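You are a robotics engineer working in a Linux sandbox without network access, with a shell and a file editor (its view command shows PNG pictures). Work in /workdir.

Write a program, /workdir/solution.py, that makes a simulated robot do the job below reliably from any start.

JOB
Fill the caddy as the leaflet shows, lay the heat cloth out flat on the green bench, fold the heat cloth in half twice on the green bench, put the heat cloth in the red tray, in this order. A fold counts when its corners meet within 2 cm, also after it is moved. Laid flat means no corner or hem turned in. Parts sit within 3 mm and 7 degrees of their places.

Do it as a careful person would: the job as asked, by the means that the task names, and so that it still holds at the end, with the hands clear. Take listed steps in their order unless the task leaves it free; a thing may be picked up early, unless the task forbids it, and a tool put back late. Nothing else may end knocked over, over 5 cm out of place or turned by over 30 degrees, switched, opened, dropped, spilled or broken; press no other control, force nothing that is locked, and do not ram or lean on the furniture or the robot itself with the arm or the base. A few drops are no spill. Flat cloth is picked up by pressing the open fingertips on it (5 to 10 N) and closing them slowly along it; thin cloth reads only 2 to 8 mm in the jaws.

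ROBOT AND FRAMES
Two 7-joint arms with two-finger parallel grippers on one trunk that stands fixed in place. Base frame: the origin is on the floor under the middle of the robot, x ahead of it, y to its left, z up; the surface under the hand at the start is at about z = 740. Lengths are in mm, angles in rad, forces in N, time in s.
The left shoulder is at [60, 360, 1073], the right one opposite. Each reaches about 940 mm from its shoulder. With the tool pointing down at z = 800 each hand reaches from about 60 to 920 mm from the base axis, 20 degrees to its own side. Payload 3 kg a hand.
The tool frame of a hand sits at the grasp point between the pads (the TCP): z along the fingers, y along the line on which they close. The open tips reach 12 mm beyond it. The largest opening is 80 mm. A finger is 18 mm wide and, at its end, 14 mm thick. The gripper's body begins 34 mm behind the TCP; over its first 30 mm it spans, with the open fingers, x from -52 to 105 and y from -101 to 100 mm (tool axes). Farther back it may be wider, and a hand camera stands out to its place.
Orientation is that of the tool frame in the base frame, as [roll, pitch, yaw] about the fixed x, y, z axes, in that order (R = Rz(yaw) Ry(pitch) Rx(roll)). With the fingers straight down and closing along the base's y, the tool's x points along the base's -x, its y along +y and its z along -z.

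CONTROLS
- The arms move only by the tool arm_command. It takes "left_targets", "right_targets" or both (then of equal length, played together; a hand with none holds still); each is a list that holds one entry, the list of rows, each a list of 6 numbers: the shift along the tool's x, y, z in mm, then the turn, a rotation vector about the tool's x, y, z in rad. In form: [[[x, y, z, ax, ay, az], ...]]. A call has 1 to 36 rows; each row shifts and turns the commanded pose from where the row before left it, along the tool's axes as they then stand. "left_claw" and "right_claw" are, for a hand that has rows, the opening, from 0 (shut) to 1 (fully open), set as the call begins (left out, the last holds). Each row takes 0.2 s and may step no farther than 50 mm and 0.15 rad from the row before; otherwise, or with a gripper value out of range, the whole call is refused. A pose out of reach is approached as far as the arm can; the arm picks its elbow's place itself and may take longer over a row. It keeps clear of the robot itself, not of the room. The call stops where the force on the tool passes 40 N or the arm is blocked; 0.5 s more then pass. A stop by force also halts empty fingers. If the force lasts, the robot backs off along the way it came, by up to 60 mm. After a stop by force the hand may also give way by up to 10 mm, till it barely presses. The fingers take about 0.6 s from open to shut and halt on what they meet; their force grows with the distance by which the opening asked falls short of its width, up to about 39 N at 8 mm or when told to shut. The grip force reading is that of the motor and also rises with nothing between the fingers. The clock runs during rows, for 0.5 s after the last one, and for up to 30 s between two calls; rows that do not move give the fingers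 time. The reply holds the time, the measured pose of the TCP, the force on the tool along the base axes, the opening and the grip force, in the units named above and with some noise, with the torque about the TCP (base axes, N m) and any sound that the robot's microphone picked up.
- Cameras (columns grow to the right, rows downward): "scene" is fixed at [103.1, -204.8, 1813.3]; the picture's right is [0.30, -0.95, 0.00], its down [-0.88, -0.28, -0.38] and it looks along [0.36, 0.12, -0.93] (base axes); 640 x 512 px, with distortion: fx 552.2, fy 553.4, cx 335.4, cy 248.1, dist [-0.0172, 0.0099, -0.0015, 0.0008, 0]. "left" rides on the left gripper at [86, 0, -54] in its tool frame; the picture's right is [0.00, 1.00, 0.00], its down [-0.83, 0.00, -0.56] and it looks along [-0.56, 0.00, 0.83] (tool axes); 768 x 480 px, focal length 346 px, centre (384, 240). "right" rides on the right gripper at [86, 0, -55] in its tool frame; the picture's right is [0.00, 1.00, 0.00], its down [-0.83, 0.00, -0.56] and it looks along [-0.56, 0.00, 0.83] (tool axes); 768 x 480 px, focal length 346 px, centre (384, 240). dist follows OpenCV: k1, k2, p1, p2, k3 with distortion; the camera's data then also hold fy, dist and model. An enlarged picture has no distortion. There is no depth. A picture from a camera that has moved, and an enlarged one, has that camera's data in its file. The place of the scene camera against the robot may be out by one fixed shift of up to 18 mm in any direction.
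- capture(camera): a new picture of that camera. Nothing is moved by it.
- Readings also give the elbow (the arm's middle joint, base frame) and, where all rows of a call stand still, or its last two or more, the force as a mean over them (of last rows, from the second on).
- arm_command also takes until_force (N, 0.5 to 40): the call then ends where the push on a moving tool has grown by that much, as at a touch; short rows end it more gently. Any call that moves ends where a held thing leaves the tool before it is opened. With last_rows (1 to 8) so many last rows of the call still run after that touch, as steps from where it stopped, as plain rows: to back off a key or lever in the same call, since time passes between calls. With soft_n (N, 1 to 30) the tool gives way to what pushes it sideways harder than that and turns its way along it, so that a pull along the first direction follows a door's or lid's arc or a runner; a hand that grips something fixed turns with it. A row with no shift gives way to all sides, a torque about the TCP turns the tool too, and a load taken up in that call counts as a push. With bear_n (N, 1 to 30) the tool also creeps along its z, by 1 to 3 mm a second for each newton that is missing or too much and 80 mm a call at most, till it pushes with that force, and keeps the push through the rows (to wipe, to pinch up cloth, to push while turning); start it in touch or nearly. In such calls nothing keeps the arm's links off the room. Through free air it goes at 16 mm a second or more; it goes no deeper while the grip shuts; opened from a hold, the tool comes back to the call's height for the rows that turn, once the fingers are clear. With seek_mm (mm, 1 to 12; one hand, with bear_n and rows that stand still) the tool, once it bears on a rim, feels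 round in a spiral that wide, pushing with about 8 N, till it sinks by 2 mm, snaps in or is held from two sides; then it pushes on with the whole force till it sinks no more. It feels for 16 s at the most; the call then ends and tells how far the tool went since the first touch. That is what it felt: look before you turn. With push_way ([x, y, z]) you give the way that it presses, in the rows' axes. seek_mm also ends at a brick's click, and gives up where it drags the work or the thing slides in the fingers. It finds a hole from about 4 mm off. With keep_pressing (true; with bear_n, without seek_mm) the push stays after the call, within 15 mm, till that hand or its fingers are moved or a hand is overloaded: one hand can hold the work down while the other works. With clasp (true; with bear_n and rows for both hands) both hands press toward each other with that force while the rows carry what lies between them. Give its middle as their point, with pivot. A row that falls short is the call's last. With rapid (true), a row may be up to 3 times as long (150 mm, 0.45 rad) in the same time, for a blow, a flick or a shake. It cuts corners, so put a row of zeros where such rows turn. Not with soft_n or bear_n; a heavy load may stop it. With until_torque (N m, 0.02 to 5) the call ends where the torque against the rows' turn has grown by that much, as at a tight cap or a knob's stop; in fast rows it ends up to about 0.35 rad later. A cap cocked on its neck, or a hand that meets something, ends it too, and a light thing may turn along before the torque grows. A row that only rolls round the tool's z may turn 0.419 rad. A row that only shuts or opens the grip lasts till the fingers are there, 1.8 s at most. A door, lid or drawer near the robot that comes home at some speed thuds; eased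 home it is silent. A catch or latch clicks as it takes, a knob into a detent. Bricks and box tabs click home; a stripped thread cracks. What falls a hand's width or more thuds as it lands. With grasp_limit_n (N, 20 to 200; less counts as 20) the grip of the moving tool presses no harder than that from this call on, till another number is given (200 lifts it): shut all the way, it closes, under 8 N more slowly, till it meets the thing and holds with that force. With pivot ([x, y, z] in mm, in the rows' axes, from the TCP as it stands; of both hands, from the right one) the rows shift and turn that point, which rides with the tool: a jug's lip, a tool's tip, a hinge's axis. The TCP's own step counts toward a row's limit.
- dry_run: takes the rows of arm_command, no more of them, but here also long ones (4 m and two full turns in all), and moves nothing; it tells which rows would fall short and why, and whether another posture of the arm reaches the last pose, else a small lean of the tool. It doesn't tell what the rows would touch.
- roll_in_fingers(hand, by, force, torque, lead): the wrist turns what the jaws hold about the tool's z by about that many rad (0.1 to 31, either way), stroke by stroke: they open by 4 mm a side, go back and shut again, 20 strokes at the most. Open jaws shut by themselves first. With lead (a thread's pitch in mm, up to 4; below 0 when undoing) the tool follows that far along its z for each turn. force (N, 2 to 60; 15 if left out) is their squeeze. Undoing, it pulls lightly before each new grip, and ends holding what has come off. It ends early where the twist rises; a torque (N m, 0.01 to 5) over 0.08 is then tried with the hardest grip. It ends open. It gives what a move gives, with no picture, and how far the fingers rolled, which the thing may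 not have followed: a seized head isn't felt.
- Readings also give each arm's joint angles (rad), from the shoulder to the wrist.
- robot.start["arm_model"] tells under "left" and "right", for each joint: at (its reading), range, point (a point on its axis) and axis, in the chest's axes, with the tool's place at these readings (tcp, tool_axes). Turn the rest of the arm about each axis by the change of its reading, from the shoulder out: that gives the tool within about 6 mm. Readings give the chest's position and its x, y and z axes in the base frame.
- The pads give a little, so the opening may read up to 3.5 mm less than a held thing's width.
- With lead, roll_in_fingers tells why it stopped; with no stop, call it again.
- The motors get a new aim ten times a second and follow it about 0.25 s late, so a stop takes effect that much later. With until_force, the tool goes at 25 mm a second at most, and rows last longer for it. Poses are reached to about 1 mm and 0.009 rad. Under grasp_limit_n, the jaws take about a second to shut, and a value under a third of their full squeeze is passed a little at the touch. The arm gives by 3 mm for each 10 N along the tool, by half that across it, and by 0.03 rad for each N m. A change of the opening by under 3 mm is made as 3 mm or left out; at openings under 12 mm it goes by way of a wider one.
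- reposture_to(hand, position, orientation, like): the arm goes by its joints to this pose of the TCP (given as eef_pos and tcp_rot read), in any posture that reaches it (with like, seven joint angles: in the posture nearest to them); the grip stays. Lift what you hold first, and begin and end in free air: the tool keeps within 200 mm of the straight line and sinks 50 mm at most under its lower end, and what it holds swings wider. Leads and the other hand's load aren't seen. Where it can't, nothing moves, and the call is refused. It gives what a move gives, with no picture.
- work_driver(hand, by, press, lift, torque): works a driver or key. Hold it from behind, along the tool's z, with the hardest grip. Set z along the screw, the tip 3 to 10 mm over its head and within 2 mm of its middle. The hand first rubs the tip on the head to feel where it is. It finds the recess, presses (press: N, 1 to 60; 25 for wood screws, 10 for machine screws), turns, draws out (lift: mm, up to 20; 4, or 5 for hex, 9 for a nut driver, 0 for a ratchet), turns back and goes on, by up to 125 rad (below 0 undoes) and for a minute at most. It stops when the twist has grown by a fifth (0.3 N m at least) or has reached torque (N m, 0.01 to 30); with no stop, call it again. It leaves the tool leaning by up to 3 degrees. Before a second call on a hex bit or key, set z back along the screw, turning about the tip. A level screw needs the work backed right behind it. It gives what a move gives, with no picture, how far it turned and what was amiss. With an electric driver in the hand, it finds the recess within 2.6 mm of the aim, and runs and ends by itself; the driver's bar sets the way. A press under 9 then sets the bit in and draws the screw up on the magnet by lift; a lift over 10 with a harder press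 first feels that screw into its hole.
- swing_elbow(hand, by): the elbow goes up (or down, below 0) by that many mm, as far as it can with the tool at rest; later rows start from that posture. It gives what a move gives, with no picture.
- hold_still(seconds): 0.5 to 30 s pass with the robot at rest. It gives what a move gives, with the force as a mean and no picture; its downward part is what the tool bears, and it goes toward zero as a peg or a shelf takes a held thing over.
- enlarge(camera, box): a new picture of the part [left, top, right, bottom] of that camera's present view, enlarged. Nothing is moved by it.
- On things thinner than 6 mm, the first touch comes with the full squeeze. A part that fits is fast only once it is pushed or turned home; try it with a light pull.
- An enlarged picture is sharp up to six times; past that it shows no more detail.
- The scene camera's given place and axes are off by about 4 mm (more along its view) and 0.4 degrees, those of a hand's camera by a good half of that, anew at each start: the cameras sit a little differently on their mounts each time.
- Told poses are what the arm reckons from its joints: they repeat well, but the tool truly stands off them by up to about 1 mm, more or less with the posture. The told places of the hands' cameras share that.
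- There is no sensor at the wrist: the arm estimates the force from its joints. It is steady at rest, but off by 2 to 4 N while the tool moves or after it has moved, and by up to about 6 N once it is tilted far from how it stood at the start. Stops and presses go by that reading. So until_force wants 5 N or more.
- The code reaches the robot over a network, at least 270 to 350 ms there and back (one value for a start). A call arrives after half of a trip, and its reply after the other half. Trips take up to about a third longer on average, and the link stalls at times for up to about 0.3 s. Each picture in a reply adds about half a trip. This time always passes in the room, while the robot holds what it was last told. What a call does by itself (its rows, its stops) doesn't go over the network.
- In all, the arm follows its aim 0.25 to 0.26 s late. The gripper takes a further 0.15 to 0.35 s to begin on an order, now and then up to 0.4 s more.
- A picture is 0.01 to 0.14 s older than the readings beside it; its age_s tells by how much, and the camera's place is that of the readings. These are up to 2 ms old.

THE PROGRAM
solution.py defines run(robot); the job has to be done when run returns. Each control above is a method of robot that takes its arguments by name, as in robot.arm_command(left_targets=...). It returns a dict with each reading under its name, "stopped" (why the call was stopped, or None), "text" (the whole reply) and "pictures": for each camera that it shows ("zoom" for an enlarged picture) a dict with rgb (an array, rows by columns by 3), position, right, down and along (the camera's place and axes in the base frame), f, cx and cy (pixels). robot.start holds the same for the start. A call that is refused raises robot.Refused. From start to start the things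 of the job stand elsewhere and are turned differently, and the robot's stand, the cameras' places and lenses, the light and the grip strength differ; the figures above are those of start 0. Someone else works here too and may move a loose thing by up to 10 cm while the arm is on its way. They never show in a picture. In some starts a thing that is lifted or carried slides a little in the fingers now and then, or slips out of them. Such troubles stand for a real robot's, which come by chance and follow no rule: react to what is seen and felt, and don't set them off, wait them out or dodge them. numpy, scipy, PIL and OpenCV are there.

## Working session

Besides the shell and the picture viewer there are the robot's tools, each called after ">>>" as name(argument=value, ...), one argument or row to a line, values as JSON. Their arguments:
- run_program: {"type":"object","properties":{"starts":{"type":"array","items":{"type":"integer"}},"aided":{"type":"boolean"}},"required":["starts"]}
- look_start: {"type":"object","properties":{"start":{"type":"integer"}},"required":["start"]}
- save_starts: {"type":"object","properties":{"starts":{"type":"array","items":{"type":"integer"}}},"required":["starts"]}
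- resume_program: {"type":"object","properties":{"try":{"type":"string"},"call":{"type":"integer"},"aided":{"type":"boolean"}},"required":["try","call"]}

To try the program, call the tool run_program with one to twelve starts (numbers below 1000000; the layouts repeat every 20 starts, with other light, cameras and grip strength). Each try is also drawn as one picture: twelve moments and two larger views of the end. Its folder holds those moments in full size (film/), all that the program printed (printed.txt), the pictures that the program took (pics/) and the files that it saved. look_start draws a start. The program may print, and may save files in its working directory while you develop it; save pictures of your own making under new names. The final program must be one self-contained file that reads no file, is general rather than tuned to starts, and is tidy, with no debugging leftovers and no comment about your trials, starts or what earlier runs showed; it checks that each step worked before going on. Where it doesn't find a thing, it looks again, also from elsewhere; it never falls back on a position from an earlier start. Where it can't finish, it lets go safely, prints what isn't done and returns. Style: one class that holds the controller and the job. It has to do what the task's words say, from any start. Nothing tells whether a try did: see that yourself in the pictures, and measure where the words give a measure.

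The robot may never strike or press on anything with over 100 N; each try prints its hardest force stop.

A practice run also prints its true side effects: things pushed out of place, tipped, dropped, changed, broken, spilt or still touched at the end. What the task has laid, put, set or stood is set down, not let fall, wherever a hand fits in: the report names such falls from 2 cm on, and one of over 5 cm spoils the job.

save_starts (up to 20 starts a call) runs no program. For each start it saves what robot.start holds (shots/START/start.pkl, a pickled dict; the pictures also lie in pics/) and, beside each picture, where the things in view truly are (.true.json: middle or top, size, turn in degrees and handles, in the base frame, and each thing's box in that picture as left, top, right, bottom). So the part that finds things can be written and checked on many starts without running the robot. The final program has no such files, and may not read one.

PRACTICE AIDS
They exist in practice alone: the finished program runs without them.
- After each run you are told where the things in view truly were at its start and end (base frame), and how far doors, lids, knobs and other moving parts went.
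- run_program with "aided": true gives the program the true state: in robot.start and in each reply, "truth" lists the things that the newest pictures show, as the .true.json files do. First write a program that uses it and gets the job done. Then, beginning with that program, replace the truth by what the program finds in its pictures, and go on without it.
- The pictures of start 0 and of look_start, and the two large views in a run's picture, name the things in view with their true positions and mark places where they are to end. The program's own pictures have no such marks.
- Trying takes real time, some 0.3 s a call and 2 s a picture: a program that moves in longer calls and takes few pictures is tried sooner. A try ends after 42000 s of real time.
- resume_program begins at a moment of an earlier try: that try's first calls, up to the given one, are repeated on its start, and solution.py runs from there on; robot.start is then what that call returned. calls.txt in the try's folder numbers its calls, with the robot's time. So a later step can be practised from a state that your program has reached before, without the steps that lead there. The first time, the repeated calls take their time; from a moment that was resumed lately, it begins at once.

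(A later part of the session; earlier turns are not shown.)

```bash
cd /workdir && cat src/35_cloth_plans.py src/30_cloth_vision.py
```

```text
# ---------------------------------------------------------------- planning for the cloth
# A pinch has a place, an opening, and the direction along which it raises a ridge of cloth.

FINGERTIP = np.array([0.0, 0.0, 12.0])
HANG = 1120.0   # height from which the cloth hangs free
INSET = 15.0    # how far from a side of the cloth the fingers take it


def hem_pinch(cloth, hold, side):
    """The pinch that takes a hold by its hem ahead (side 1) or back (-1). It is worth more on flat cloth.

    One fingertip stands on the bench, and the other draws the hem up against it.
    """
    hem = hold.hems[int(side < 0)]
    inward = across(hem) * side
    place = hold.place + hem * (hold.angle < 125) * (INSET + max(90 - hold.angle, 0) / 3)
    edge = (cloth.outline - place) @ np.transpose([hem, inward])
    place = place + inward * (15 + edge[(np.abs(edge) < (11, 6)).all(1), 1].min(initial=0))
    under = place + grid((-7, -7), (8, 30), 7).reshape(-1, 2) @ [hem, inward]
    heights = np.where(value_at(cloth, cloth.mask, under) > 0.5, value_at(cloth, cloth.heights, under), 25)
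    return Record(place=place, along=bearing(hem), opening=39, roll=2.0 * side, kind='corner' if hold.angle < 125 else 'hem',
                  worth=hold.worth * np.interp(np.percentile(heights, 70), (5, 12, 25), (1, 0.7, 0.3)))


def hand_points(pose):
    """Points on the bulky parts of a hand."""
    body = [(x, y, -z) for x in (-27, 27) for y in range(-100, 101, 25) for z in (35, 100)]
    rest = [(x, 0, -z) for x in (-52, 106) for z in (48, 100)] + [(*point, -180) for point in ring(58, 12)[0]]
    return pose[:3] + orientation(pose).apply(body + rest)


def hands_apart(rows):
    """Whether the hands keep clear of each other in each row of their poses."""
    return all(clearance(one, 80, hand_points(other))[0] > 18 for row in rows for one, other in combinations(row, 2))


def bench_poses(hand, place, yaw, roll, opening, points):
    """The poses with the fingertips on the bench that are in reach and clear, best first, with their costs."""
    poses = np.array([
        pose_with(FINGERTIP, at(place, BENCH + np.abs(np.sin(np.radians([pitch, roll]))) @ (9, opening / 2 + 12)),
                  tool_pose(place, 0, yaw, pitch, roll)) for pitch in (0, -8, 8, -16, 16, -24, 24, 32)])
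    poses = poses[np.maximum(strain(hand, poses), strain(hand, raised(poses, 900))) < 0]
    rooms = clearance(poses, opening, points[norm(points[:, :2] - place) < 300], closing=True) if len(poses) else []
    return sorted(((pose, 0.25 * abs(pose[4]) + 0.7 * max(15 - room, 0))
                   for pose, room in zip(poses, rooms) if room > 5), key=lambda each: each[1])


def bench_pose(*arguments):
    """The best of these poses, or None, with its cost."""
    return next(iter(bench_poses(*arguments)), (None, np.inf))


def air_pose(hand, place, height, yaw, wish=(0, 0)):
    """A pose in the air, with its pitch and roll as near to a wish as the arm's reach allows."""
    leans = sorted(product(range(-40, 41, 10), repeat=2), key=lambda lean: np.hypot(*lean))
    poses = np.array([tool_pose(place, height, yaw, *np.add(wish, lean)) for lean in leans])
    return poses[np.maximum(strain(hand, poses), 0).argmin()]


def room_along(path, opening, points):
    """How near the hand comes to any of the points on its way through the poses."""
    return clearance(np.linspace(path[:-1], path[1:], 8).reshape(-1, 6), opening, points).min()


def laying_path(hand, place, yaw, back, height, points):
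    """The slanting way on which a hand lays hanging cloth down at a place, or None if it has no room."""
    for end, _ in bench_poses(hand, place, yaw, 0, 40, points):
        path = np.array([air_pose(hand, place + back * share, 765 + (height - 765) * share, yaw, end[4:])
                         for share in (1, 0.75, 0.5, 0.25)]
                        + [end + np.r_[10 * unit(back), 13, 0, 0, 0], end + (0, 0, 5, 0, 0, 0)])
        if room_along(np.vstack([path, raised(end, 900)]), 36, points) > 10:
            return path
    return None


def facing(station):
    """The poses of hands that face each other at a station: (x, y, height, direction, distance)."""
    x, y, height, angle, span = station
    return {hand: air_pose(hand, (x, y) - heading(angle + yaw) * span / 2, height, angle + yaw)
            for hand, yaw in OUTWARD.items()}


def pinch_plans(pinches, points):
    """Ways to make one or two pinches, best first: the pose of each hand, its pinch, and a cost."""
    plans = []
    for hands in (['left', 'right'], ['right', 'left']):
        held = dict(zip(hands, pinches))
        if len(held) == 2 and unit(held['left'].place - held['right'].place)[1] < -0.1:
            continue
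        options = []
        for hand, pinch in held.items():
            other = held.get(OTHER[hand])
            line = bearing(other.place - pinch.place) if other else pinch.along
            natural = OUTWARD[hand] + wrap(line - OUTWARD[hand]) + wrap(pinch.along - line)
            options.append([
                [(pose, cost + 0.08 * abs(turn) * bool(other) + 4 * (wrap(line - OUTWARD[hand] + 20) / 90) ** 2)
                 for pose, cost in bench_poses(hand, pinch.place, natural + turn, pinch.roll * (-1 if turn else 1),
                                               pinch.opening, points)] for turn in (0, -180, 180)])
        for leans in product(*options):
            for choice in sorted(product(*leans), key=lambda choice: sum(cost for _, cost in choice)):
                poses, costs = zip(*choice)
                if len(poses) == 1 or clearance(poses[0], 80, hand_points(poses[1]))[0] > 20:
                    plans.append(Record(poses=dict(zip(hands, poses)), pinches=held, cost=sum(costs)))
                    break
    return sorted(plans, key=lambda plan: plan.cost)


def spreading_plans(cloth, holds, points):
    """Ways to take the cloth by two holds that seem to be on one hem, or else by one hold, best first."""
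    firsts, seconds = ([(hold, hem_pinch(cloth, hold, side)) for hold in holds] for side in (1, -1))
    choices = [(pinch.worth - 1, [pinch]) for _, pinch in firsts + seconds]
    for (first, one), (second, other) in product(firsts, seconds):
        hem, span = (second.along - first.along) % (2.0 * len(cloth.outline)), norm(second.place - first.place)
        if hem < CLOTH + 50 and norm(other.place - one.place) > 135:
            choices.append((one.worth + other.worth + np.interp(hem / span, (1.3, 1.8), (0.8, 0))
                            + np.interp(span, (150, 230, 305, 318, 342, 360), (0, 0.2, 0.25, 0.45, 0.45, -0.4)), [one, other]))
    choices.sort(key=lambda choice: -choice[0])
    for first in range(0, len(choices), 8):
        plans = [(plan.cost - 70 * worth, plan) for worth, pinches in choices[first:first + 8]
                 for plan in pinch_plans(pinches, points)[:3]]
        yield from (plan for _, plan in sorted(plans, key=lambda each: each[0])[:6])


def pats(spots, between):
    """Stations (ahead, rise) at which shut fingertips press down gently, with their rise in between."""
    return [(spot, rise) for spot in spots for rise in (between, 4, 2.8, 1.8, 0.9, 0, 0, 0, 2, between)]


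def track(place, way, stations):
    """The points, with their heights over the bench, of stations (ahead, rise) from a place on."""
    return np.array([np.r_[place + way * ahead, rise] for ahead, rise in stations])


def smoothing(flaw, tries):
    """The track of shut fingertips that mends a flaw.

    A tent would roll under if stroked: its ridge is pressed inward and down, and then drawn out again. What is
    turned in on top opens under a light stroke, and its crease is pressed. A pleat that stays is pulled out.
    """
    if flaw.tent and flaw.lack < 20:
        ridge = min(1.2 * flaw.lack - 18, 0)
        stations = ([(ridge, flaw.height + 6), (ridge - 1, flaw.height), (0.3 * ridge - 12, 0.55 * flaw.height)]
                    + pats([-17], 3)[2:-2] + [(flaw.lack * share - 17, 0.9) for share in (0.25, 0.5, 0.75, 1)]
                    + pats([flaw.lack - 17], 5)[4:])
    elif tries and flaw.lack > 12:
        stations = pats([-20], 12)[:-2] + [(min(flaw.lack, 40) - 18, 0)]
    else:
        creases = [spot for spot in (-24, -15, -6, 3, 12) if min(flaw.lack, 20) - 30 < spot < flaw.lack - 3]
        stations = [(-flaw.lack - 28, 3.2)] + pats(creases, 3.2) + [(flaw.lack + 14, 3.2)]
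    return track(flaw.place, flaw.way, stations)


def rubbing_plans(cloth, spots, way, pinned, points):
    """Ways to lead shut fingertips along a track, best first. If asked, the other hand pins the cloth."""
    inside = cloth.cells[grown(cloth.mask, -20)]
    pins = [(inside[norm(inside - spots[0, :2] + turned(way, turn) * distance).argmin()], abs(turn) / 5)
            for turn, distance in product((0, -35, 35), (170, 230))] if pinned else []
    plans = []
    for pin, cost in pins + [(None, 100)]:
        tips = [Record(place=spot, along=bearing(way * side), opening=0, roll=0.0, kind='rub')
                for spot, side in ((spots[-1, :2], -1), (pin, 1)) if spot is not None]
        for plan in pinch_plans(tips, points)[:3]:
            plan.hand, *others = plan.poses
            plan.track = plan.poses[plan.hand] + np.pad(spots - at(spots[-1], 0), ((0, 0), (0, 3)))
            start = plan.poses[plan.hand] = plan.track[0] + (0, 0, 1.2, 0, 0, 0)
            plan.cost += cost
            if clearance(start, 0, points)[0] > 5 and all(
                    clearance(start, 0, hand_points(plan.poses[other]))[0] > 20 for other in others):
                plans.append(plan)
    return sorted(plans, key=lambda plan: plan.cost)


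def halving_paths(poses, place):
    """Each hand's way to lift the cloth, lay it at a pose, and press the new crease forward and flat.

    The way down is shallow at first, so that the hems trail, and then drags the layers no more.
    """
    stations = [(-240, 196), (-240, 171), (-82, 110), (-38, 60), (-7, 20), (0, 7),
                (2, 26), (4, 18), (11, 13), (16, 8), (19, 2)]
    left, right = poses['left'], poses['right']
    middle, turn = (left + right)[:2] / 2, wrap(place[2] + 90 - bearing(left - right), 180)
    return {hand: np.array([pose + (0, 0, 196, 0, 0, 0)] + [
        np.r_[placed((65 + ahead, 0), place) + turned(pose[:2] - middle, turn), pose[2:] + (rise, turn, 0, 0)]
        for ahead, rise in stations]) for hand, pose in poses.items()}


def halving_plans(middles, room_at, points):
    """Ways to pinch both ends of a middle line of the flat cloth and lay it folded at a place, best first."""
    area = np.vstack([ring(1.0, 40, square=True)[0], (0, 0)]) * (CLOTH / 4 + 45, CLOTH / 2) - (45, 0)
    plans = [plan for ends in (middles[::2], middles[1::2]) for plan in pinch_plans([
        Record(place=end + unit(other - end) * INSET, along=bearing(other - end), kind='fold', opening=45, roll=0.0)
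        for end, other in (ends, ends[::-1])], points)]
    for plan in sorted(plans, key=lambda plan: plan.cost):
        facing_angle = bearing(plan.poses['left'] - plan.poses['right']) - 90
        angles = facing_angle + np.add.outer((0, -20, 20, -45, 45, -70, 70, 90), (0, 180)).ravel()
        ways = ((place, halving_paths(plan.poses, place)) for place in resting_places(room_at, area, angles, (500, -70)))
        free = ((place, paths) for place, paths in ways if all(
            strain(hand, path).max() < 0 and room_along(path[2:7], 40, points) > 10 for hand, path in paths.items()))
        for place, paths in islice(free, 4):
            yield Record(**vars(plan), place=place, paths=paths, turn=wrap(place[2] - facing_angle, 180))


def quartering_plans(middle, inward, lead, places, points):
    """Ways to take a halved cloth by the middle of its crease and lay it at one of the places, best first.

    The hand leans by 45 degrees as it rises, so that the cloth hangs flat from that point, folded again,
    with all its corners lowest. It is laid along its diagonal; the half that leads comes to lie below.
    At last the hand turns back, which bends the held end of the new crease up into a fin.
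    """
    stations = [(-290, 260), (-290, 232), (-112, 150), (-52, 82), (-10, 27), (0, 9)]
    bends = [(0, 8.4, 0.25), (0, 7.4, 0.5), (0, 6.4, 0.75), (0, 5.4, 1), (-3, 4.4, 1)]
    spot, twist, plans = middle + inward * 17, 45 * np.sign(across(heading(lead)) @ inward), []
    for hand, side, turns in product(SHOULDERS, (1, -1), (-360, 0, 360)):
        pinch = pose_with(FINGERTIP, at(spot, BENCH + 3.4), tool_pose(spot, 0, bearing(inward * side) + turns, -22 * side))
        lift = pinch + [np.r_[inward * 30, 120, 0, 10 * side, 0], np.r_[inward * 140, 265, 0, 45 * side, 0]]
        if strain(hand, np.vstack([pinch, raised(pinch, 900), lift])).max() > 0 or clearance(pinch, 42, points)[0] < 8:
            continue
        for (rank, place), turn in product(enumerate(places), (0, -360, 360)):
            end, lean = placed((88, 0), place), np.r_[0, 0, 0, pinch[3] + wrap(place[2] - lead) + turn, 23 * side, 0]
            lay = [pose_with(FINGERTIP, at(end + heading(place[2]) * ahead, BENCH + 3 + rise), lean) for ahead, rise in stations]
            bend = [pose_with(FINGERTIP, at(end + heading(place[2] + twist) * ahead, BENCH + 3 + rise),
                              lean + np.r_[0, 0, 0, twist, -45 * side, 0] * share) for ahead, rise, share in bends]
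            slack = -strain(hand, np.vstack([pinch, lift, lay, bend])).max()
            if slack > 0 and room_along(np.array(lay[1:] + bend[1::3]), 30, points) > 10:
                plans.append(Record(poses={hand: pinch}, paths={hand: np.vstack([lift, lay, bend])}, place=place, twist=twist,
                                    pinches={hand: Record(place=spot, along=bearing(inward), opening=42)},
                                    cost=rank + abs(lean[3] - pinch[3]) / 20 - min(slack, 30)))
                break
    return sorted(plans, key=lambda plan: plan.cost)


def stowing_path(grip, angle, tray):
    """The way on which a hand draws the folded cloth, whose diagonal has an angle, square into the tray.

    The cloth trails like a cart, and the hand turns with it. It never hangs, so its layers stay together.
    """
    knots = np.repeat(grip[:2] + grid((-240, -240), (241, 241), 20).reshape(-1, 2), 4, 0)
    corners = tray[2] + np.resize([-135, -45, 45, 135], len(knots))
    shares = np.linspace(0, 1, 21)[:, None, None]
    points = (1 - shares) ** 2 * grip[:2] + 2 * shares * (1 - shares) * knots + shares ** 2 * (tray[:2] + heading(corners) * 80)
    steps, turns, skews = np.diff(points, axis=0), [0 * corners], []
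    for step in steps:
        skews.append(wrap(bearing(step.T) - angle - turns[-1]))
        turns.append(turns[-1] + np.degrees(np.sin(np.radians(skews[-1])) * norm(step) / 150))
    rises = np.minimum(3 + norm(points - grip[:2]), 60)
    paths = grip + np.dstack([points - grip[:2], rises, turns, 0 * points])
    costs = (np.abs(wrap(angle + turns[-1] - corners)) + 0.15 * np.abs(skews).max(0) + 0.02 * norm(steps).sum(0)
             + np.maximum(strain('right', paths.reshape(-1, 6)), 0).reshape(rises.shape).max(0))
    path = paths[1:, costs.argmin()]
    return np.vstack([path, path[-1] + np.r_[heading(corners[costs.argmin()]) * 22, -54, 0, 0, 0]])


def resting_places(room_at, area, angles, wish):
    """Poses near a wish at which the points of an area have room, best first; early angles are liked better."""
    centres = grid((310, -330), (800, 200), 20).reshape(-1, 2)
    found = []
    for rank, angle in enumerate(angles):
        room = room_at(centres[:, None] + turned(area, angle)).min(1)
        costs = 0.1 * norm(centres - wish) + 2 * rank + np.interp(room, (-200, 15, 35, 70), (700, 40, 8, 0))
        found += [(cost, np.append(centre, angle)) for cost, centre in zip(costs, centres)]
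    return [pose for _, pose in sorted(found, key=lambda each: each[0])[:250]]


def work_square(room_at, points):
    """The pose at which the spread cloth has most room while both hands reach its corners, and that room."""
    centres = grid((330, -330), (800, 200), 10).reshape(-1, 2)
    area = np.vstack([ring(1.0, 56, square=True)[0], grid((-1, -1), (1.1, 1.1), 0.4).reshape(-1, 2)]) * CLOTH / 2
    spots = {hand: np.array([(-1, y), (1, y)]) * (CLOTH / 2 - INSET) for hand, y in (('left', 1), ('right', -1))}
    found = []
    for angle in range(-30, 31, 5):
        room = room_at(centres[:, None] + turned(area, angle)).min(1)
        cost = 0.2 * abs(angle) + np.interp(room, (-200, 15, 35, 70), (700, 25, 5, 0))
        for hand, corners in spots.items():
            level = norm(centres[:, None] + turned(corners, angle) - SHOULDERS[hand][:2])
            cost += 0.15 * np.maximum(level.max(1) - 680, 0) + 0.15 * np.maximum(350 - level.min(1), 0)
        found += [(cost[index], np.append(centres[index], angle), room[index]) for index in np.argsort(cost)[:40]]

    def full_cost(candidate):
        cost, pose, _ = candidate
        return cost + sum(min(bench_pose(hand, place, OUTWARD[hand] + pose[2], 0, 40, points)[1], 40)
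                          for hand, corners in spots.items() for place in placed(corners, pose))

    return min(sorted(found, key=lambda candidate: candidate[0])[:200], key=full_cost)[1:]


# ---------------------------------------------------------------- seeing the cloth

CLOTH = 330.0
CLOTH_TOP = BENCH + 1.5


def height_map(views, cells):
    """The height of the surface over each cell, from where the grain of the views agrees best."""
    def smooth(image, width):
        return cv2.GaussianBlur(image, (0, 0), width)

    grains = []
    for view in views:
        grey = np.log(view.rgb.mean(-1) + 10)
        grain = smooth(grey, 0.8) - smooth(grey, 3.0)
        grains.append(np.dstack([grain / np.sqrt(smooth(grain ** 2, 3.0) + 1e-5), view.free]))
    levels = np.r_[np.arange(-3, 15, 1.0), np.arange(15, 70, 2.0)]
    agreement = []
    for level in levels:
        seen = [sample(view, grain, at(cells, BENCH + level)) for view, grain in zip(views, grains)]
        pairs = [(one[..., 1] * other[..., 1], one[..., 0] * other[..., 0]) for one, other in combinations(seen, 2)]
        agreement.append(smooth(sum(free * match for free, match in pairs), 3.0)
                         / np.maximum(smooth(sum(free for free, _ in pairs), 3.0), 0.5))
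    return np.float32(levels[np.argmax(agreement, 0)]), np.max(agreement, 0)


def mounting_shift(views, cells):
    """How far a camera is out sideways, from two views that it took at one place, half a turn apart."""
    points, step = at(cells, CLOTH_TOP), cells[1, 0, 0] - cells[0, 0, 0]
    first, second = (cv2.GaussianBlur(blend([view], 'bench', points)[0], (0, 0), 2) for view in views)
    free = grown(blend(views, 'bench', points)[1] > 1.99, -12)
    with suppress(cv2.error):
        warp = cv2.findTransformECC(first, second, np.eye(2, 3, dtype=np.float32), cv2.MOTION_TRANSLATION,
                                    (3, 50, 1e-5), np.uint8(free), 5)[1]
        return np.clip(warp[::-1, 2] * step @ views[0].axes[:2, :2] / 2, -9, 9)
    return np.zeros(2)


def outline_of(mask, cells, spacing=2.0):
    """The border of a mask as evenly spaced points, counterclockwise."""
    border = max(cv2.findContours(np.uint8(mask), cv2.RETR_EXTERNAL, cv2.CHAIN_APPROX_NONE)[0], key=len)[:, 0]
    points = cells[border[:, 1], border[:, 0]]
    points = sum(np.roll(points, shift, 0) * weight for shift, weight in ((-1, 0.25), (0, 0.5), (1, 0.25)))
    if cv2.contourArea(np.float32(points), oriented=True) < 0:
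        points = points[::-1]
    lengths = np.r_[0, np.cumsum(norm(np.diff(points, axis=0)))]
    return np.column_stack([np.interp(np.arange(0, lengths[-1], spacing), lengths, axis) for axis in points.T])


def find_cloth(views, cells, allowed):
    """The cloth as the views show it: its mask, heights, outline and share of its full area. Or None."""
    step = cells[1, 0, 0] - cells[0, 0, 0]
    colour, _ = blend(views, 'cloth', at(cells, CLOTH_TOP))
    mask = largest(opened(binary_fill_holes((colour > 0.6) & allowed), 2 / step))
    if mask.sum() * step ** 2 < 0.05 * CLOTH ** 2:
        return None
    heights = cv2.medianBlur(height_map(views, cells)[0], 5)
    return Record(cells=cells, mask=mask, heights=heights, outline=outline_of(mask, cells),
                  centre=cells[mask].mean(0), share=mask.sum() * step ** 2 / CLOTH ** 2)


def value_at(cloth, values, points):
    """The values of a map of the cloth's cells at points."""
    indices = (points - cloth.cells[0, 0]) / (cloth.cells[1, 0, 0] - cloth.cells[0, 0, 0])
    return map_coordinates(np.float32(values), np.moveaxis(indices, -1, 0), order=1)


def height_near(cloth, place, radius, percentile=70):
    near = cloth.mask & (norm(cloth.cells - place) < radius)
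    return float(np.percentile(cloth.heights[near], percentile)) if near.any() else 0.0


def meeting(first, second):
    """Where two lines meet, each given by a point and a direction."""
    normal = across(second[1])
    slope = first[1] @ normal
    return first[0] + first[1] * ((second[0] - first[0]) @ normal) / (slope if abs(slope) > 1e-6 else 1e-6)


def find_holds(cloth):
    """The places of the outline at which the cloth may be taken: its tips, and where it runs straight.

    Each has the directions of its hems, ahead and back, and a worth that is highest for a true corner.
    """
    outline = cloth.outline
    back, ahead = (np.roll(outline, shift, 0) - outline for shift in (11, -11))
    angles = (bearing(back.T) - bearing(ahead.T)) % 360
    tips = (angles == minimum_filter1d(angles, 21, mode='wrap')) & (angles < 125)
    straight = (np.abs(angles - 180) < 25) & (np.arange(len(outline)) % 7 == 0)
    holds = []
    for index in np.flatnonzero(tips | straight):
        place = outline[index]
        if tips[index]:
            arms = [outline[(index + way * np.arange(4, 17)) % len(outline)] for way in (1, -1)]
            lines = [(arm.mean(0), unit(arm[-5:].mean(0) - arm[:5].mean(0))) for arm in arms]
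            hems, blunt = [way for _, way in lines], norm(meeting(*lines) - place)
            bend = max(np.ptp((arm - point) @ across(way)) for arm, (point, way) in zip(arms, lines))
            worth = (np.interp(angles[index], (45, 75, 103, 125), (0.4, 1, 1, 0.4))
                     * np.interp(bend, (2, 8), (1, 0.6)) * np.interp(blunt, (3, 9), (1, 0.6)))
            place = meeting(*lines) if blunt < 4 else place
        else:
            hems = unit(ahead[index] - back[index]) * [[1], [-1]]
            worth = np.interp(abs(angles[index] - 180), (8, 25), (0.6, 0.45))
        holds.append(Record(place=place, hems=hems, worth=worth, angle=angles[index], along=2.0 * index))
    return holds


def fit_quadrangle(outline):
    """The corners, counterclockwise, of the four-sided shape that an outline follows."""
    corners = cv2.boxPoints(cv2.minAreaRect(np.float32(outline))).astype(float)
    if cv2.contourArea(np.float32(corners), oriented=True) < 0:
        corners = corners[::-1]
    for reach in (25, 8, 4):
        lines = []
        for start, end in zip(corners, np.roll(corners, -1, 0)):
            way, length = unit(end - start), norm(end - start)
            along, inside = (outline - start) @ way, (outline - start) @ across(way)
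            near = (along > 20) & (along < length - 20) & (np.abs(inside) < reach)
            slope, offset = np.polyfit(along[near], inside[near], 1) if near.sum() > 20 else (0, 0)
            lines.append((start + across(way) * offset, unit(way + across(way) * slope)))
        corners = np.array([meeting(lines[index - 1], lines[index]) for index in range(4)])
    return corners


def find_corners(cloth):
    """The corners of a cloth that lies four-sided: where each should be, its true tip, and the way out."""
    corners = fit_quadrangle(cloth.outline)
    sides = unit(np.roll(corners, -1, 0) - corners)
    ways = unit(np.roll(sides, 1, 0) - sides)
    return corners, cloth.outline[(cloth.outline @ ways.T).argmax(0)], ways


def find_middles(cloth):
    """The middle of each side of a cloth that lies four-sided, halfway between its tips, and the ways in."""
    tips = find_corners(cloth)[1]
    ways = unit(np.roll(tips, -1, 0) - tips)
    middles = (np.roll(tips, -1, 0) + tips) / 2
    for middle, way in zip(middles, ways):
        along, inside = (cloth.outline - middle) @ way, (cloth.outline - middle) @ across(way)
        middle += across(way) * np.median(inside[np.argsort(np.abs(along) + np.abs(inside) / 4)[:9]])
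    return middles, across(ways)


def side_toward(cloth, direction):
    """The middle of the side of the cloth that faces a direction, and the way in from there."""
    middles, ways = find_middles(cloth)
    index = (ways @ heading(direction)).argmin()
    return middles[index], ways[index]


def flaw_at(cloth, place, way, lack):
    """What is amiss at a place on the outline: how much cloth is lacking there, and how far it stands up.

    It is a tent if it also stands up well inside the hem's proper line, and a curl otherwise.
    """
    edge, behind = (height_near(cloth, place - way * depth, 6, 50) for depth in (6, max(25 - lack, 10)))
    thickness = height_near(cloth, place - way * 8, 20)
    height, tent = min(max(edge, behind), 2 * thickness + 3), behind > 8 and thickness > 6.5
    high = cloth.mask & (norm(cloth.cells - place) < 36) & (cloth.heights > 0.75 * height)
    if tent and high.any():
        place = place + across(way) * ((cloth.cells[high].mean(0) - place) @ across(way))
    return Record(place=place, way=way, lack=lack, height=height, tent=tent, thickness=thickness)


def find_flaws(cloth):
    """Where the cloth falls short of a full square or stands up, worst first.

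    Of two opposite hems that may be the cause of a lack, the one that is turned in is the thicker.
    """
    tree, (corners, tips, ways) = KDTree(cloth.outline), find_corners(cloth)
    ends = np.where(norm(tips - corners)[:, None] > 9, corners, tips)
    sides = np.roll(ends, -1, 0) - ends
    lacks = np.maximum(CLOTH - 2 - norm(sides), 0)
    shares = np.linspace(0.1, 0.9, 17)[:, None]
    flaws = []
    for index, (corner, end, side) in enumerate(zip(corners, ends, sides)):
        outward = -across(unit(side))
        hem = end + side * shares + outward * np.interp(shares, (0, 1), lacks[[index - 1, index - 3]])
        for points, way, (most, highest) in ((corner[None], ways[index], (9, 8.5)), (hem, outward, (10, 14))):
            depths, nearest = tree.query(points)
            depths *= value_at(cloth, cloth.mask, points) < 0.5
            found = [flaw_at(cloth, place, unit(point - place + 10 * way) if depth else way, depth)
                     for point, place, depth in zip(points, cloth.outline[nearest], depths)]
            sizes = np.array([max(flaw.lack / most, flaw.height / highest) for flaw in found])
            weights = np.cumsum(sizes ** 3 * (sizes > 1))
            if weights[-1]:
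                flaws.append(found[np.searchsorted(weights, weights[-1] / 2)])
    flaws = [flaw for flaw in flaws if flaw.thickness > 4.5 or not any(
        flaw.way @ other.way < -0.95 and other.thickness >= flaw.thickness + 2 for other in flaws)]
    return sorted(flaws, key=lambda flaw: -max(flaw.lack, flaw.height) * min(flaw.thickness + 1, 8))
```

```bash
cd /workdir && cat src/20_hand.py src/40_control.py dev/hooks.py dev/run_all.py
```

```text
# ---------------------------------------------------------------- the hand and its ways
# A tool pose is (x, y, z, yaw, pitch, roll). With all angles zero the fingers point down, close
# along y, and the camera is on the robot's side. Pitch leans the wrist away from the camera.

DOWN = Rotation.from_euler('y', 180, degrees=True)
SHOULDERS = {'left': np.array([60.0, 360.0, 1073.0]), 'right': np.array([60.0, -360.0, 1073.0])}
OTHER = {'left': 'right', 'right': 'left'}
WRIST_REACH = (292.0, 768.0)
OUTWARD = {'left': -90.0, 'right': 90.0}  # yaws at which the hands face each other, cameras outward
LEAFLET_TOP = BENCH + 265
CARRY = HOLE_FLOOR + TUBE.height + 28  # height at which the foot of a part clears all others


def orientation(poses):
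    return Rotation.from_euler('ZYX', np.asarray(poses, float)[..., 3:], degrees=True) * DOWN


def tool_pose(place, height, yaw=0.0, pitch=0.0, roll=0.0):
    return np.array([place[0], place[1], height, yaw, pitch, roll], float)


def raised(poses, height):
    poses = np.array(poses, float)
    poses[..., 2] = height
    return poses


def pose_with(point, place, pose):
    """The pose, shifted so that a point of the tool's frame comes to a place."""
    return np.r_[place - orientation(pose).apply(point), pose[3:]]


def rows_between(poses):
    """The rows of a command that leads through the poses."""
    turns = orientation(poses)
    back = turns[:-1].inv()
    return np.hstack([back.apply(np.diff(poses[:, :3], axis=0)), (back * turns[1:]).as_rotvec()]).tolist()


def wrist_offset(hand, poses):
    """From the shoulder to the wrist."""
    return poses[..., :3] - 210 * orientation(poses).apply(UP) - SHOULDERS[hand]


def strain(hand, poses):
    """How far poses go beyond the arm's easy range, in mm of reach or degrees of twist."""
    offset = wrist_offset(hand, poses)
    twist = (poses[..., 3] - bearing(offset.T)) * (1 if hand == 'left' else -1)
    return np.max([WRIST_REACH[0] - norm(offset), norm(offset) - WRIST_REACH[1], -200 - twist, twist - 110], 0)


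def within_reach(hand, poses):
    """The poses, shifted toward or away from the shoulder as far as the arm needs it."""
    offset = wrist_offset(hand, poses)
    low, high = (np.sqrt(np.maximum(limit ** 2 - offset[:, 2] ** 2, 0)) for limit in WRIST_REACH)
    level = norm(offset[:, :2])
    poses = poses.copy()
    poses[:, :2] += unit(offset[:, :2]) * (np.clip(level, low, high) - level)[:, None]
    return poses


def clearance(poses, opening, points, closing=False):
    """For each pose, how near the hand comes to any of the points; negative where it covers one."""
    half, inner = opening / 2, -1e3 if closing else opening / 2
    boxes = np.array([  # spans along the tool's x, sideways from its middle, and behind the TCP
        (-9, 9, inner, half + 14, -12, 6), (-9, 9, inner, half + 17, 6, 12), (-9, 9, inner, half + 21, 12, 17),
        (-10, 10, inner, half + 26, 17, 35), (-21, 21, -1e3, 101, 34, 100), (-27, 27, -1e3, 101, 55, 100),
        (-52, 0, -1e3, 17, 44, 100), (0, 80, -1e3, 17, 69, 100), (75, 106, -1e3, 16, 49, 100),
        (-58, 58, -1e3, 58, 100, 280)], np.float32)
    poses = np.atleast_2d(poses)
    nearest = np.full(len(poses), 60.0)
    for index, (pose, axes) in enumerate(zip(poses, orientation(poses).as_matrix())):
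        local = ((points - pose[:3]) @ axes * (1, 1, -1)).astype(np.float32)
        local[:, 1] = np.abs(local[:, 1])
        local = local[(np.abs(local[:, :2]).max(1) < 150) & (local[:, 2] > -50), None]
        if len(local):
            outside = np.maximum(boxes[:, ::2] - local, local - boxes[:, 1::2])
            nearest[index] = (norm(np.maximum(outside, 0)) + np.minimum(outside.max(-1), 0)).min()
    return nearest


def part_points(name, pose, foot=BENCH):
    """Points on the surface of an upright part."""
    part = PARTS[name]
    rim = placed(ring(part.radius, 16, part.square)[0], pose)
    top = part.height if name in TUBE_COLOURS else part.band[1]
    layers = [at(rim, foot + height) for height in np.arange(top, 20, -9)]
    return np.vstack(layers + [at([pose] * 3, foot + np.linspace(top, part.height, 3))])


def caddy_points(pose):
    return at(placed(grid((-85, -55), (86, 56), 10).reshape(-1, 2), pose), CADDY_TOP)


def leaflet_points(pose):
    points = grid((0, -216), (193, 217), 12).reshape(-1, 2)
    heights = np.interp(points[:, 0], (0, 136, 160, 193), (BENCH + 15, LEAFLET_TOP, LEAFLET_TOP, BENCH + 15))
    return at(placed(points, pose), heights)


def tray_points(pose):
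    return at(placed(ring(115, 80, square=True)[0], pose), BENCH + 30)


def grip_options(name, pose, height, pitch, shift, opening, points):
    """The tool poses within reach that hold a standing part, with the room that each leaves."""
    yaws = pose[2] + np.arange(-450, 451, 90 if PARTS[name].square else 5)
    poses = np.column_stack([at(pose[:2] + heading(yaws) * shift, height), yaws, 0 * yaws + pitch, 0 * yaws])
    strains = np.maximum(strain('left', poses), strain('left', poses + (0, 0, 70, 0, 0, 0)))
    poses, strains = poses[strains < 0], strains[strains < 0]
    room = clearance(poses, opening, points[norm(points[:, :2] - pose[:2]) < 230]) if len(poses) else strains
    return poses, room, 0.02 * np.maximum(strains + 30, 0)


def plan_transfers(name, start, goal, floor, points):
    """Ways to take a part from one pose to another, best first.

    The hand keeps its lean, so that the part stays upright. A deep grip holds best; where neighbours
    leave no room for it, it is higher or off centre, or ends a little above the floor of the hole.
    """
    part = PARTS[name]
    shifts, drops = ((0, -4, 4), (0, 6, 12, 16) if floor > BENCH else (0,)) if part.square else ((0,), (0,))
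    plans = []
    for grip, pitch, shift, drop in product(part.grips, range(-30, 31, 10), shifts, drops):
        base = 0.15 * (grip - part.grips[0]) + max(0.04 * pitch, -0.08 * pitch) + 0.2 * abs(shift) + 0.13 * drop
        if len(plans) >= 8 and base > sorted(plan.cost for plan in plans)[7]:
            continue
        picks, pick_room, pick_cost = grip_options(name, start, BENCH + grip, pitch, shift,
                                                   2 * part.radius + 14, points)
        places, room, cost = grip_options(name, goal, floor + drop + grip, pitch, shift, 2 * part.radius + 3, points)
        pick_cost = pick_cost + 0.06 * np.maximum(12 - pick_room, 0) ** 2 + 1e3 * (pick_room < 2)
        cost = cost + 0.25 * np.maximum(3 - room, 0) ** 2 + 1e3 * (room < -4)
        costs = base + pick_cost[:, None] + cost + 0.003 * np.abs(picks[:, 3:4] - places[:, 3])
        if costs.size and costs.min() < 1e3:
            pick, place = np.unravel_index(costs.argmin(), costs.shape)
            plans.append(Record(pick=picks[pick], place=places[place], shift=shift, drop=drop, cost=costs.min(),
                                room=(pick_room[pick], room[place]), carry=CARRY + grip))
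    return sorted(plans, key=lambda plan: plan.cost)[:8]


def plan_rightings(name, pose, points):
    """Ways to grip a part that lies, best first, each with the pitch at which the hand sets it down.

    A hand that leans far enough can stand the part up; the arm does that best with a lean to its side.
    Otherwise it only takes the part to a better place.
    """
    part = PARTS[name]
    middle, plans = part.band[1] / 2, []
    for turn, pitch, share in product(range(-540, 541, 180), (-27, -14, 0, 15, 30, 50), (0.45, 0.6, 0.75)):
        place = placed((2 * middle * share - middle, 0), pose)
        pick = tool_pose(place, BENCH + 17 - 2 * (pitch == 0), pose[2] + turn, pitch)
        upright = pitch == (-27 if turn % 360 else 50) and 2 * middle * share > 36
        askew = abs(pick[3] - bearing(place - SHOULDERS['left'][:2]) + 60)
        if strain('left', raised([pick] * 2, (pick[2], 960))).max() > 0 or (abs(pitch) > 20 and askew > 80):
            continue
        room = clearance(pick, 2 * part.radius + 16, points)[0]
        if room > 2:
            foot = at(placed((-middle, 0), pose), BENCH + part.radius) if upright else at(place, BENCH)
            plans.append(Record(pick=pick, foot=foot, upright=upright,
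                                pitch=pitch + upright * (90 if turn % 360 else -90),
                                cost=0.1 * abs(2 * middle * share - 65) + 0.02 * askew - min(room, 12) - 8 * upright))
    return sorted(plans, key=lambda plan: plan.cost)[:8]


class Unfinished(Exception):
    """A step of the job could not be done."""


class Job:
    """The controller of both arms, and the job that it does with them."""

    def __init__(self, robot):
        self.robot = robot
        self.readings = robot.hold_still(seconds=0.5)
        self.cameras = {hand: self.camera_on(hand) for hand in SHOULDERS}
        self.parking = {'left': tool_pose((400, 330), 1080, -40), 'right': tool_pose((400, -350), 1080, 20)}
        self.bench = self.leaflet = self.tray = self.tray_home = self.caddy = self.covered = self.square = None
        self.loose = []    # parts that stand on the bench
        self.seated = []   # parts that stand in the caddy
        self.failures = []  # poses of parts, and of the tool, at which a part could not be taken
        self.avoided = []  # places at which a pinch caught no cloth, or did no good

    # ------------------------------------------------------------ moving

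    def pose(self, hand):
        """The tool's pose, with its yaw counted on through the turns that the wrist has made."""
        turn = Rotation.from_euler('xyz', self.readings[hand + '_tcp_rot']) * DOWN.inv()
        pose = np.r_[self.readings[hand + '_eef_pos'], turn.as_euler('ZYX', degrees=True)]
        twist = np.degrees(self.readings[hand + '_joint angles'][6]) * (1 if hand == 'left' else -1)
        rough = bearing(wrist_offset(hand, pose)) + twist
        pose[3] = rough + wrap(pose[3] - rough)
        return pose

    def width(self, hand):
        return self.readings[hand + '_gripper_width']

    def force(self, hand):
        return np.array(self.readings[hand + '_wrist_force'])

    def steps(self, paths, step):
        """The hands' common way through their paths, as poses by row and hand. All end together."""
        ways = [np.vstack([self.pose(hand), path]) for hand, path in paths.items()]
        corners = np.stack([np.pad(way, ((max(map(len, ways)) - len(way), 0), (0, 0)), 'edge') for way in ways], 1)
        poses = [corners[0]]
        for start, end in zip(corners, corners[1:]):
            turn = (orientation(start).inv() * orientation(start + (end - start) / 100)).magnitude() * 100
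            count = max(norm(end[:, :3] - start[:, :3]).max() / step, turn.max() / 0.14, 0.5)
            poses.extend(np.linspace(start, end, int(np.ceil(count)) + 1)[1:])
        return np.array(poses)

    def move(self, paths, step=48.0, opening=None, rest=0, **options):
        """Lead each hand through its pose or list of poses. False if stopped or left short."""
        poses = self.steps(paths, step)
        poses = np.concatenate([poses] + [poses[-1:]] * rest)
        for first in range(0, len(poses) - 1, 36):
            command = dict(options)
            for index, hand in enumerate(paths):
                command[hand + '_targets'] = [rows_between(poses[first:first + 37, index])]
                if opening is not None:
                    command[hand + '_claw'] = (opening[hand] if isinstance(opening, dict) else opening) / 80
            self.readings = self.robot.arm_command(**command)
            goals = poses[first:first + 37][-1]
            missed = max(norm(self.pose(hand)[:3] - goal[:3]) for hand, goal in zip(paths, goals))
            if self.readings['stopped'] or missed > 12:
                return False
        return True

    def grip(self, hands, opening, rows=1, **options):
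        """Set the opening of hands that stand still, or with None keep it."""
        for hand in hands:
            options[hand + '_targets'] = [[[0.0] * 6] * rows]
            if opening is not None:
                options[hand + '_claw'] = opening / 80
        self.readings = self.robot.arm_command(**options)

    def can_follow(self, paths):
        """Whether the arms can go along these paths from where they are."""
        poses = self.steps(paths, 48.0)
        poses = poses[np.unique(np.linspace(0, len(poses) - 1, 37).astype(int))]
        rows = {hand + '_targets': [rows_between(poses[:, index])] for index, hand in enumerate(paths)}
        try:
            return 'every row is in reach' in self.robot.dry_run(**rows)['text']
        except self.robot.Refused:
            return False

    def way(self, hand, start, goal, height):
        """Poses that lead up to a height at least, across within reach, and down to a goal."""
        def slow_climb(pose, top):  # among the things on the bench the rows are short
            return [raised(pose, level) for level in np.arange(pose[2] + 22, min(top - 10, 930), 22)]

        ends = raised([start, goal], 0)
        ends[:, 2] = np.maximum([start[2], goal[2]], height)
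        count = 2 + int(max(norm(ends[1, :3] - ends[0, :3]) / 44, np.abs(ends[1, 3:] - ends[0, 3:]).sum() / 7.8))
        level = within_reach(hand, np.linspace(*ends, count))
        if self.leaflet is not None and height < LEAFLET_TOP + 40:
            if clearance(level, 60, leaflet_points(self.leaflet)).min() < 15:
                return self.way(hand, start, goal, height + 30)
        return np.vstack(slow_climb(start, ends[0, 2]) + [level] + slow_climb(goal, ends[1, 2])[::-1] + [goal])

    def travel(self, hand, goal, height, opening=None):
        """Go to a pose over the top of things, and come to rest there."""
        return self.move({hand: self.way(hand, self.pose(hand), goal, height)}, opening=opening, rest=1)

    def reach(self, hand, goal, height, opening=None):
        """Travel with an empty hand; where the arm jams, give it its usual posture and try again."""
        if not self.travel(hand, goal, height, opening):
            self.reset_posture(hand)
            if not self.travel(hand, goal, height, opening):
                raise Unfinished(f'the {hand} hand cannot get to {np.round(goal[:3])}')

    def reset_posture(self, hand):
        self.move({hand: within_reach(hand, raised([self.pose(hand)], max(self.pose(hand)[2], 1090)))})
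        home = tool_pose(SHOULDERS[hand] + (400, 0, 0), 1120)
        with suppress(self.robot.Refused):
            self.readings = self.robot.reposture_to(
                hand=hand, position=home[:3].tolist(), orientation=orientation(home).as_euler('xyz').tolist(),
                like=[0.1, 0.0, 0.1, 2.2, 0.0, 1.0, 0.2])

    # ------------------------------------------------------------ looking

    def tool(self, hand):
        return self.pose(hand)[:3], orientation(self.pose(hand))

    def camera_on(self, hand):
        """How a hand's camera sits on its tool."""
        view = make_view(self.robot.capture(camera=hand)['pictures'][hand], self.tool(hand), self.width(hand))
        tcp, turn = self.tool(hand)
        return Record(offset=turn.inv().apply(view.position - tcp), axes=turn.inv().as_matrix() @ view.axes,
                      focal=view.focal, centre=view.centre, size=np.array(view.rgb.shape[1::-1]),
                      error=np.zeros(6), cast=None)

    def look(self, hand, target=None, half=0.0):
        """A view of a hand's camera: all of it, or enlarged to a half width around a target."""
        camera, (tcp, turn) = self.cameras[hand], self.tool(hand)
        if target is None:
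            picture = self.robot.capture(camera=hand)['pictures'][hand]
        else:
            local = (turn.inv().apply(target - tcp) - camera.offset) @ camera.axes
            size = np.minimum(camera.size * half * camera.focal / local[2] / camera.size[1], camera.size / 2)
            middle = np.clip(camera.centre + camera.focal * local[:2] / local[2], size, camera.size - size)
            frame = np.r_[middle - size, middle + size].round().astype(int).tolist()
            picture = self.robot.enlarge(camera=hand, box=frame)['pictures']['zoom']
        view = make_view(picture, (tcp, turn), self.width(hand))
        view.cast = camera.cast
        mount(view, camera.error)
        return view

    def look_from(self, place, height, pitch=34.0, yaw=0.0, target=None, half=0.0, hand='left'):
        """A view with a hand's camera at a place; a pitch of 34 makes it look straight down."""
        self.park(OTHER[hand])
        pose = pose_with(self.cameras[hand].offset, at(place, height), tool_pose(place, 0, yaw, pitch))
        self.reach(hand, within_reach(hand, pose[None])[0], min(pose[2], 1060), opening=80)
        return self.look(hand, target, half)

    def park(self, hand):
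        """Take a hand out of the way; first straight away from the other one, if that is near."""
        pose, away = self.pose(hand), self.pose(hand)[:3] - self.pose(OTHER[hand])[:3]
        if norm(pose[:3] - self.parking[hand][:3]) > 20:
            if norm(away) < 230:
                aside = pose + np.r_[unit(away[:2]) * 100, 0, 0.4 * (OUTWARD[hand] - pose[3]), 0, 0]
                self.travel(hand, raised(aside, max(pose[2], 930)), 930)
            self.reach(hand, self.parking[hand], 1000, opening=80)

    def things(self, but=None):
        """Points on each thing that rises high above the bench."""
        return ([caddy_points(self.caddy), leaflet_points(self.leaflet)]
                + [part_points(part.name, part.pose) for part in self.loose if part is not but]
                + [part_points(part.name, self.hole_pose(part.hole), HOLE_FLOOR) for part in self.seated])

    def obstacles(self, but=None):
        return np.vstack(self.things(but) + [tray_points(self.tray)])


# ---- dev hooks (not in the final file)
import os, pickle, time, traceback
np.set_printoptions(precision=2, suppress=True, linewidth=200)
def _note(self, *a):
    with open('log.txt', 'a') as f: f.write(f"[{self.readings['t']:.0f}] " + ' '.join(str(np.round(x, 2) if isinstance(x, (float, np.floating)) else x) for x in a).replace('array', '').replace('np.float64', '') + '\n')
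Job.note = _note
def _trace(name, show=lambda s, r, a: ''):
    f = getattr(Job, name)
    def g(self, *a, **k):
        r = f(self, *a, **k); t = show(self, r, a)
        if t is not None: self.note(name, t)
        return r
    setattr(Job, name, g)
def _odd(s, r, a):
    extra = [l for l in s.readings['text'].split('\n') if not l.startswith(('t:', 'left_', 'right_', 'stops so far', 'chest', 'left joints', 'right joints'))]
    if r is False and 'as much as was asked' not in str(extra): return (extra, [(h, s.pose(h).round(), np.atleast_2d(a[0][h])[-1].round()) for h in a[0]])
_trace('move', _odd)
_trace('can_follow', lambda s, r, a: None if r else 'no')
_trace('reset_posture')
_look = Job.look
def _keep(self, hand, *a, **k):
    v = _look(self, hand, *a, **k); self.nv = getattr(self, 'nv', 0) + 1
    os.makedirs('views', exist_ok=True)
    pickle.dump(dict(png=cv2.imencode('.png', v.rgb.astype(np.uint8))[1], hand=hand, told=v.told, focal=v.focal, centre=v.centre, cast=v.cast, err=self.cameras[hand].error,
                     pose=self.pose(hand), poses={h: self.pose(h) for h in SHOULDERS}, width=self.width(hand), t=self.readings['t'], truth=getattr(self.robot, 'last_truth', None),
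                     known={k: getattr(self, k, None) for k in ('caddy', 'leaflet', 'bench', 'tray')}), open(f'views/{self.nv:03d}.pkl', 'wb'))
    return v
Job.look = _keep
class Spy:
    def __init__(s, robot): s.r = robot; s.last_truth = None; s.Refused = robot.Refused; s.start = robot.start
    def __getattr__(s, n):
        f = getattr(s.r, n)
        def g(**k):
            r = f(**k)
            if n in ('capture', 'enlarge') and r.get('truth') is not None: s.last_truth = r['truth']
            return r
        return g
def ortho(cloth):
    pts = at(cloth.cells, BENCH + np.where(cloth.mask, cv2.GaussianBlur(cloth.heights, (0, 0), 2), 1.5))
    v = cloth.views[-1]; im = sample(v, v.rgb, pts); free = sample(v, v.free, pts) > 0.99
    for v in cloth.views[:-1]:
        im[~free] = sample(v, v.rgb, pts)[~free]; free |= sample(v, v.free, pts) > 0.99
    im = im * 170 / np.percentile(im[cloth.mask].max(-1), 80)
    return np.ascontiguousarray(np.clip(im, 0, 255).astype(np.uint8)[::-1, ::-1])
def _show(self, cloth, plan, tag=''):
    os.makedirs('steps', exist_ok=True); self.ns = getattr(self, 'ns', 0) + 1
    im = ortho(cloth); n = im.shape[0]
    px = lambda p: tuple(int(round(n - 1 - a)) for a in ((np.asarray(p)[:2] - cloth.cells[0, 0]) / 1.25)[::-1])
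    truth = [t for t in (getattr(self.robot, 'last_truth', None) or []) if 'own_corners' in t]
    pickle.dump(dict(cloth={k: v for k, v in vars(cloth).items() if k not in ('views', 'cells')}, origin=cloth.cells[0, 0], shape=cloth.cells.shape, im=cv2.imencode('.jpg', im, [1, 95])[1], truth=truth and truth[0],
                     plan=plan, view=self.nv, t=self.readings['t'], known={k: getattr(self, k, None) for k in ('caddy', 'leaflet', 'bench', 'tray', 'square')}), open(f'steps/{self.ns:02d}.pkl', 'wb'))
    for t in truth:
        for i, c in enumerate(t['own_corners']): cv2.circle(im, px(c), 3, (0, 255, 255), -1); cv2.putText(im, str(i), px(np.array(c[:2]) + (4, -4)), 0, 0.6, (0, 255, 255), 2)
    for hand, p in (plan.pinches.items() if plan else []):
        d = across(heading(p.along)) * p.opening / 2
        cv2.line(im, px(p.place - d), px(p.place + d), (255, 0, 255) if hand == 'left' else (255, 255, 0), 2)
    if hasattr(plan, 'track'):
        cv2.arrowedLine(im, px(plan.track[0]), px(plan.track[-1]), (255, 0, 255) if plan.hand == 'left' else (255, 255, 0), 2)
        for h, p in plan.pinches.items(): cv2.circle(im, px(p.place), 6, (255, 0, 255) if h == 'left' else (255, 255, 0), 1)
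    cv2.putText(im, f"{self.ns} t{self.readings['t']:.0f} {cloth.share:.2f} {tag}", (4, 20), 0, 0.7, (255, 255, 255), 2)
    cv2.imwrite(f'steps/{self.ns:02d}.png', im[..., ::-1])
    self.note('STEP', self.ns, truth and np.round(truth[0]['own_corners']).tolist(), plan and {h: (p.round(), round(plan.pinches[h].opening)) for h, p in plan.poses.items()})
Job.show = _show
def save_state(job): pickle.dump({k: v for k, v in vars(job).items() if k not in ('robot', 'readings')}, open('state.pkl', 'wb'))
def restore(robot, src):
    job = Job(Spy(robot)); n = os.getcwd().split('start')[-1]
    vars(job).update(pickle.load(open(f'/workdir/runs/{src}_start{n}/state.pkl', 'rb'))); job.nv = job.ns = 0; job.parking['right'][1] = max(job.tray[1] - 60, -480)
    return job
def guarded(job, f):
    try: f(job)
    except Unfinished as e: job.note('UNFINISHED', e)
    except Exception: job.note(traceback.format_exc()); print('CRASH')
    job.note('end')
def corners_now(job):
    job.robot.capture(camera='left')
    t = [t for t in job.robot.last_truth if 'own_corners' in t]
    return np.array(t[0]['own_corners']) if t else None
_trace('grip', lambda s, r, a: (s.readings['stopped'], [(h, s.pose(h)[:3], s.force(h), s.width(h)) for h in a[0]]) if s.readings['stopped'] else None)
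def _truth(self):
    t = [t for t in (self.robot.capture(camera='scene').get('truth') or []) if 'own_corners' in t] if self.robot.start.get('truth') else []
    if not t: return None
    c = np.array(t[0]['own_corners']); d = sorted(round(float(norm(a - b))) for a, b in combinations(c, 2))
    if d[-1] < 120 or d[1] < 60: return (c - c[0] * (1, 1, 0) - (0, 0, 741)).astype(int).tolist() if d[-1] < 120 else '', d[-1:] if d[-1] < 120 else d[:2]
    return c.astype(int).tolist(), d
Job.truth = _truth
def _stack(self, plan, tag='stack'):
    t = [t for t in (self.robot.capture(camera='scene').get('truth') or []) if 'own_corners' in t] if self.robot.start.get('truth') else []
    if not t: return
    X = np.array(t[0]['own_corners'])
    if not hasattr(plan, 'order'): plan.order = np.argsort(X[:, 2])
    X = X[plan.order]; d = max(norm(a - b) for a, b in combinations(X, 2)); z = X[:, 2] - 741; X = X - X[1]; a, tw = plan.place[2], plan.twist
    self.note(tag, plan.order, 'crease', (-X[:, :2] @ heading(a + tw)).round().astype(int), 'spine', (-X[:, :2] @ heading(a - tw)).round().astype(int), 'z', z.astype(int), round(d), [self.width(h) for h in plan.poses])
Job.stack = _stack
def _elbow(s, r, a):
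    low = [(h, np.round(s.readings[h + '_elbow']), s.pose(h).round()) for h in a[0] if s.readings.get(h + '_elbow', [0, 0, 1e4])[2] < 1150]
    if low and s.readings['t'] > getattr(s, 'te', 0): s.te = s.readings['t'] + 30; return 'ELBOW', low
_trace('move', _elbow)
LIMIT = 900
_see = Job.see_cloth
def _limited(self, place):
    if self.readings['t'] > LIMIT + getattr(self, 'grace', 0): raise Unfinished('dev time limit')
    return _see(self, place)
Job.see_cloth = _limited
_fs = Job.fold_and_stow
def _graced(self, cloth):
    self.grace = 500; r = _fs(self, cloth); self.grace = 0; return r
Job.fold_and_stow = _graced
def body(job):
    try:
        job.fill_caddy(); save_state(job); job.note('CADDY DONE')
        job.tidy_cloth(); job.note('ALL DONE')
    finally: job.clear_hands()
def run(robot): guarded(Job(Spy(robot)), body)
```

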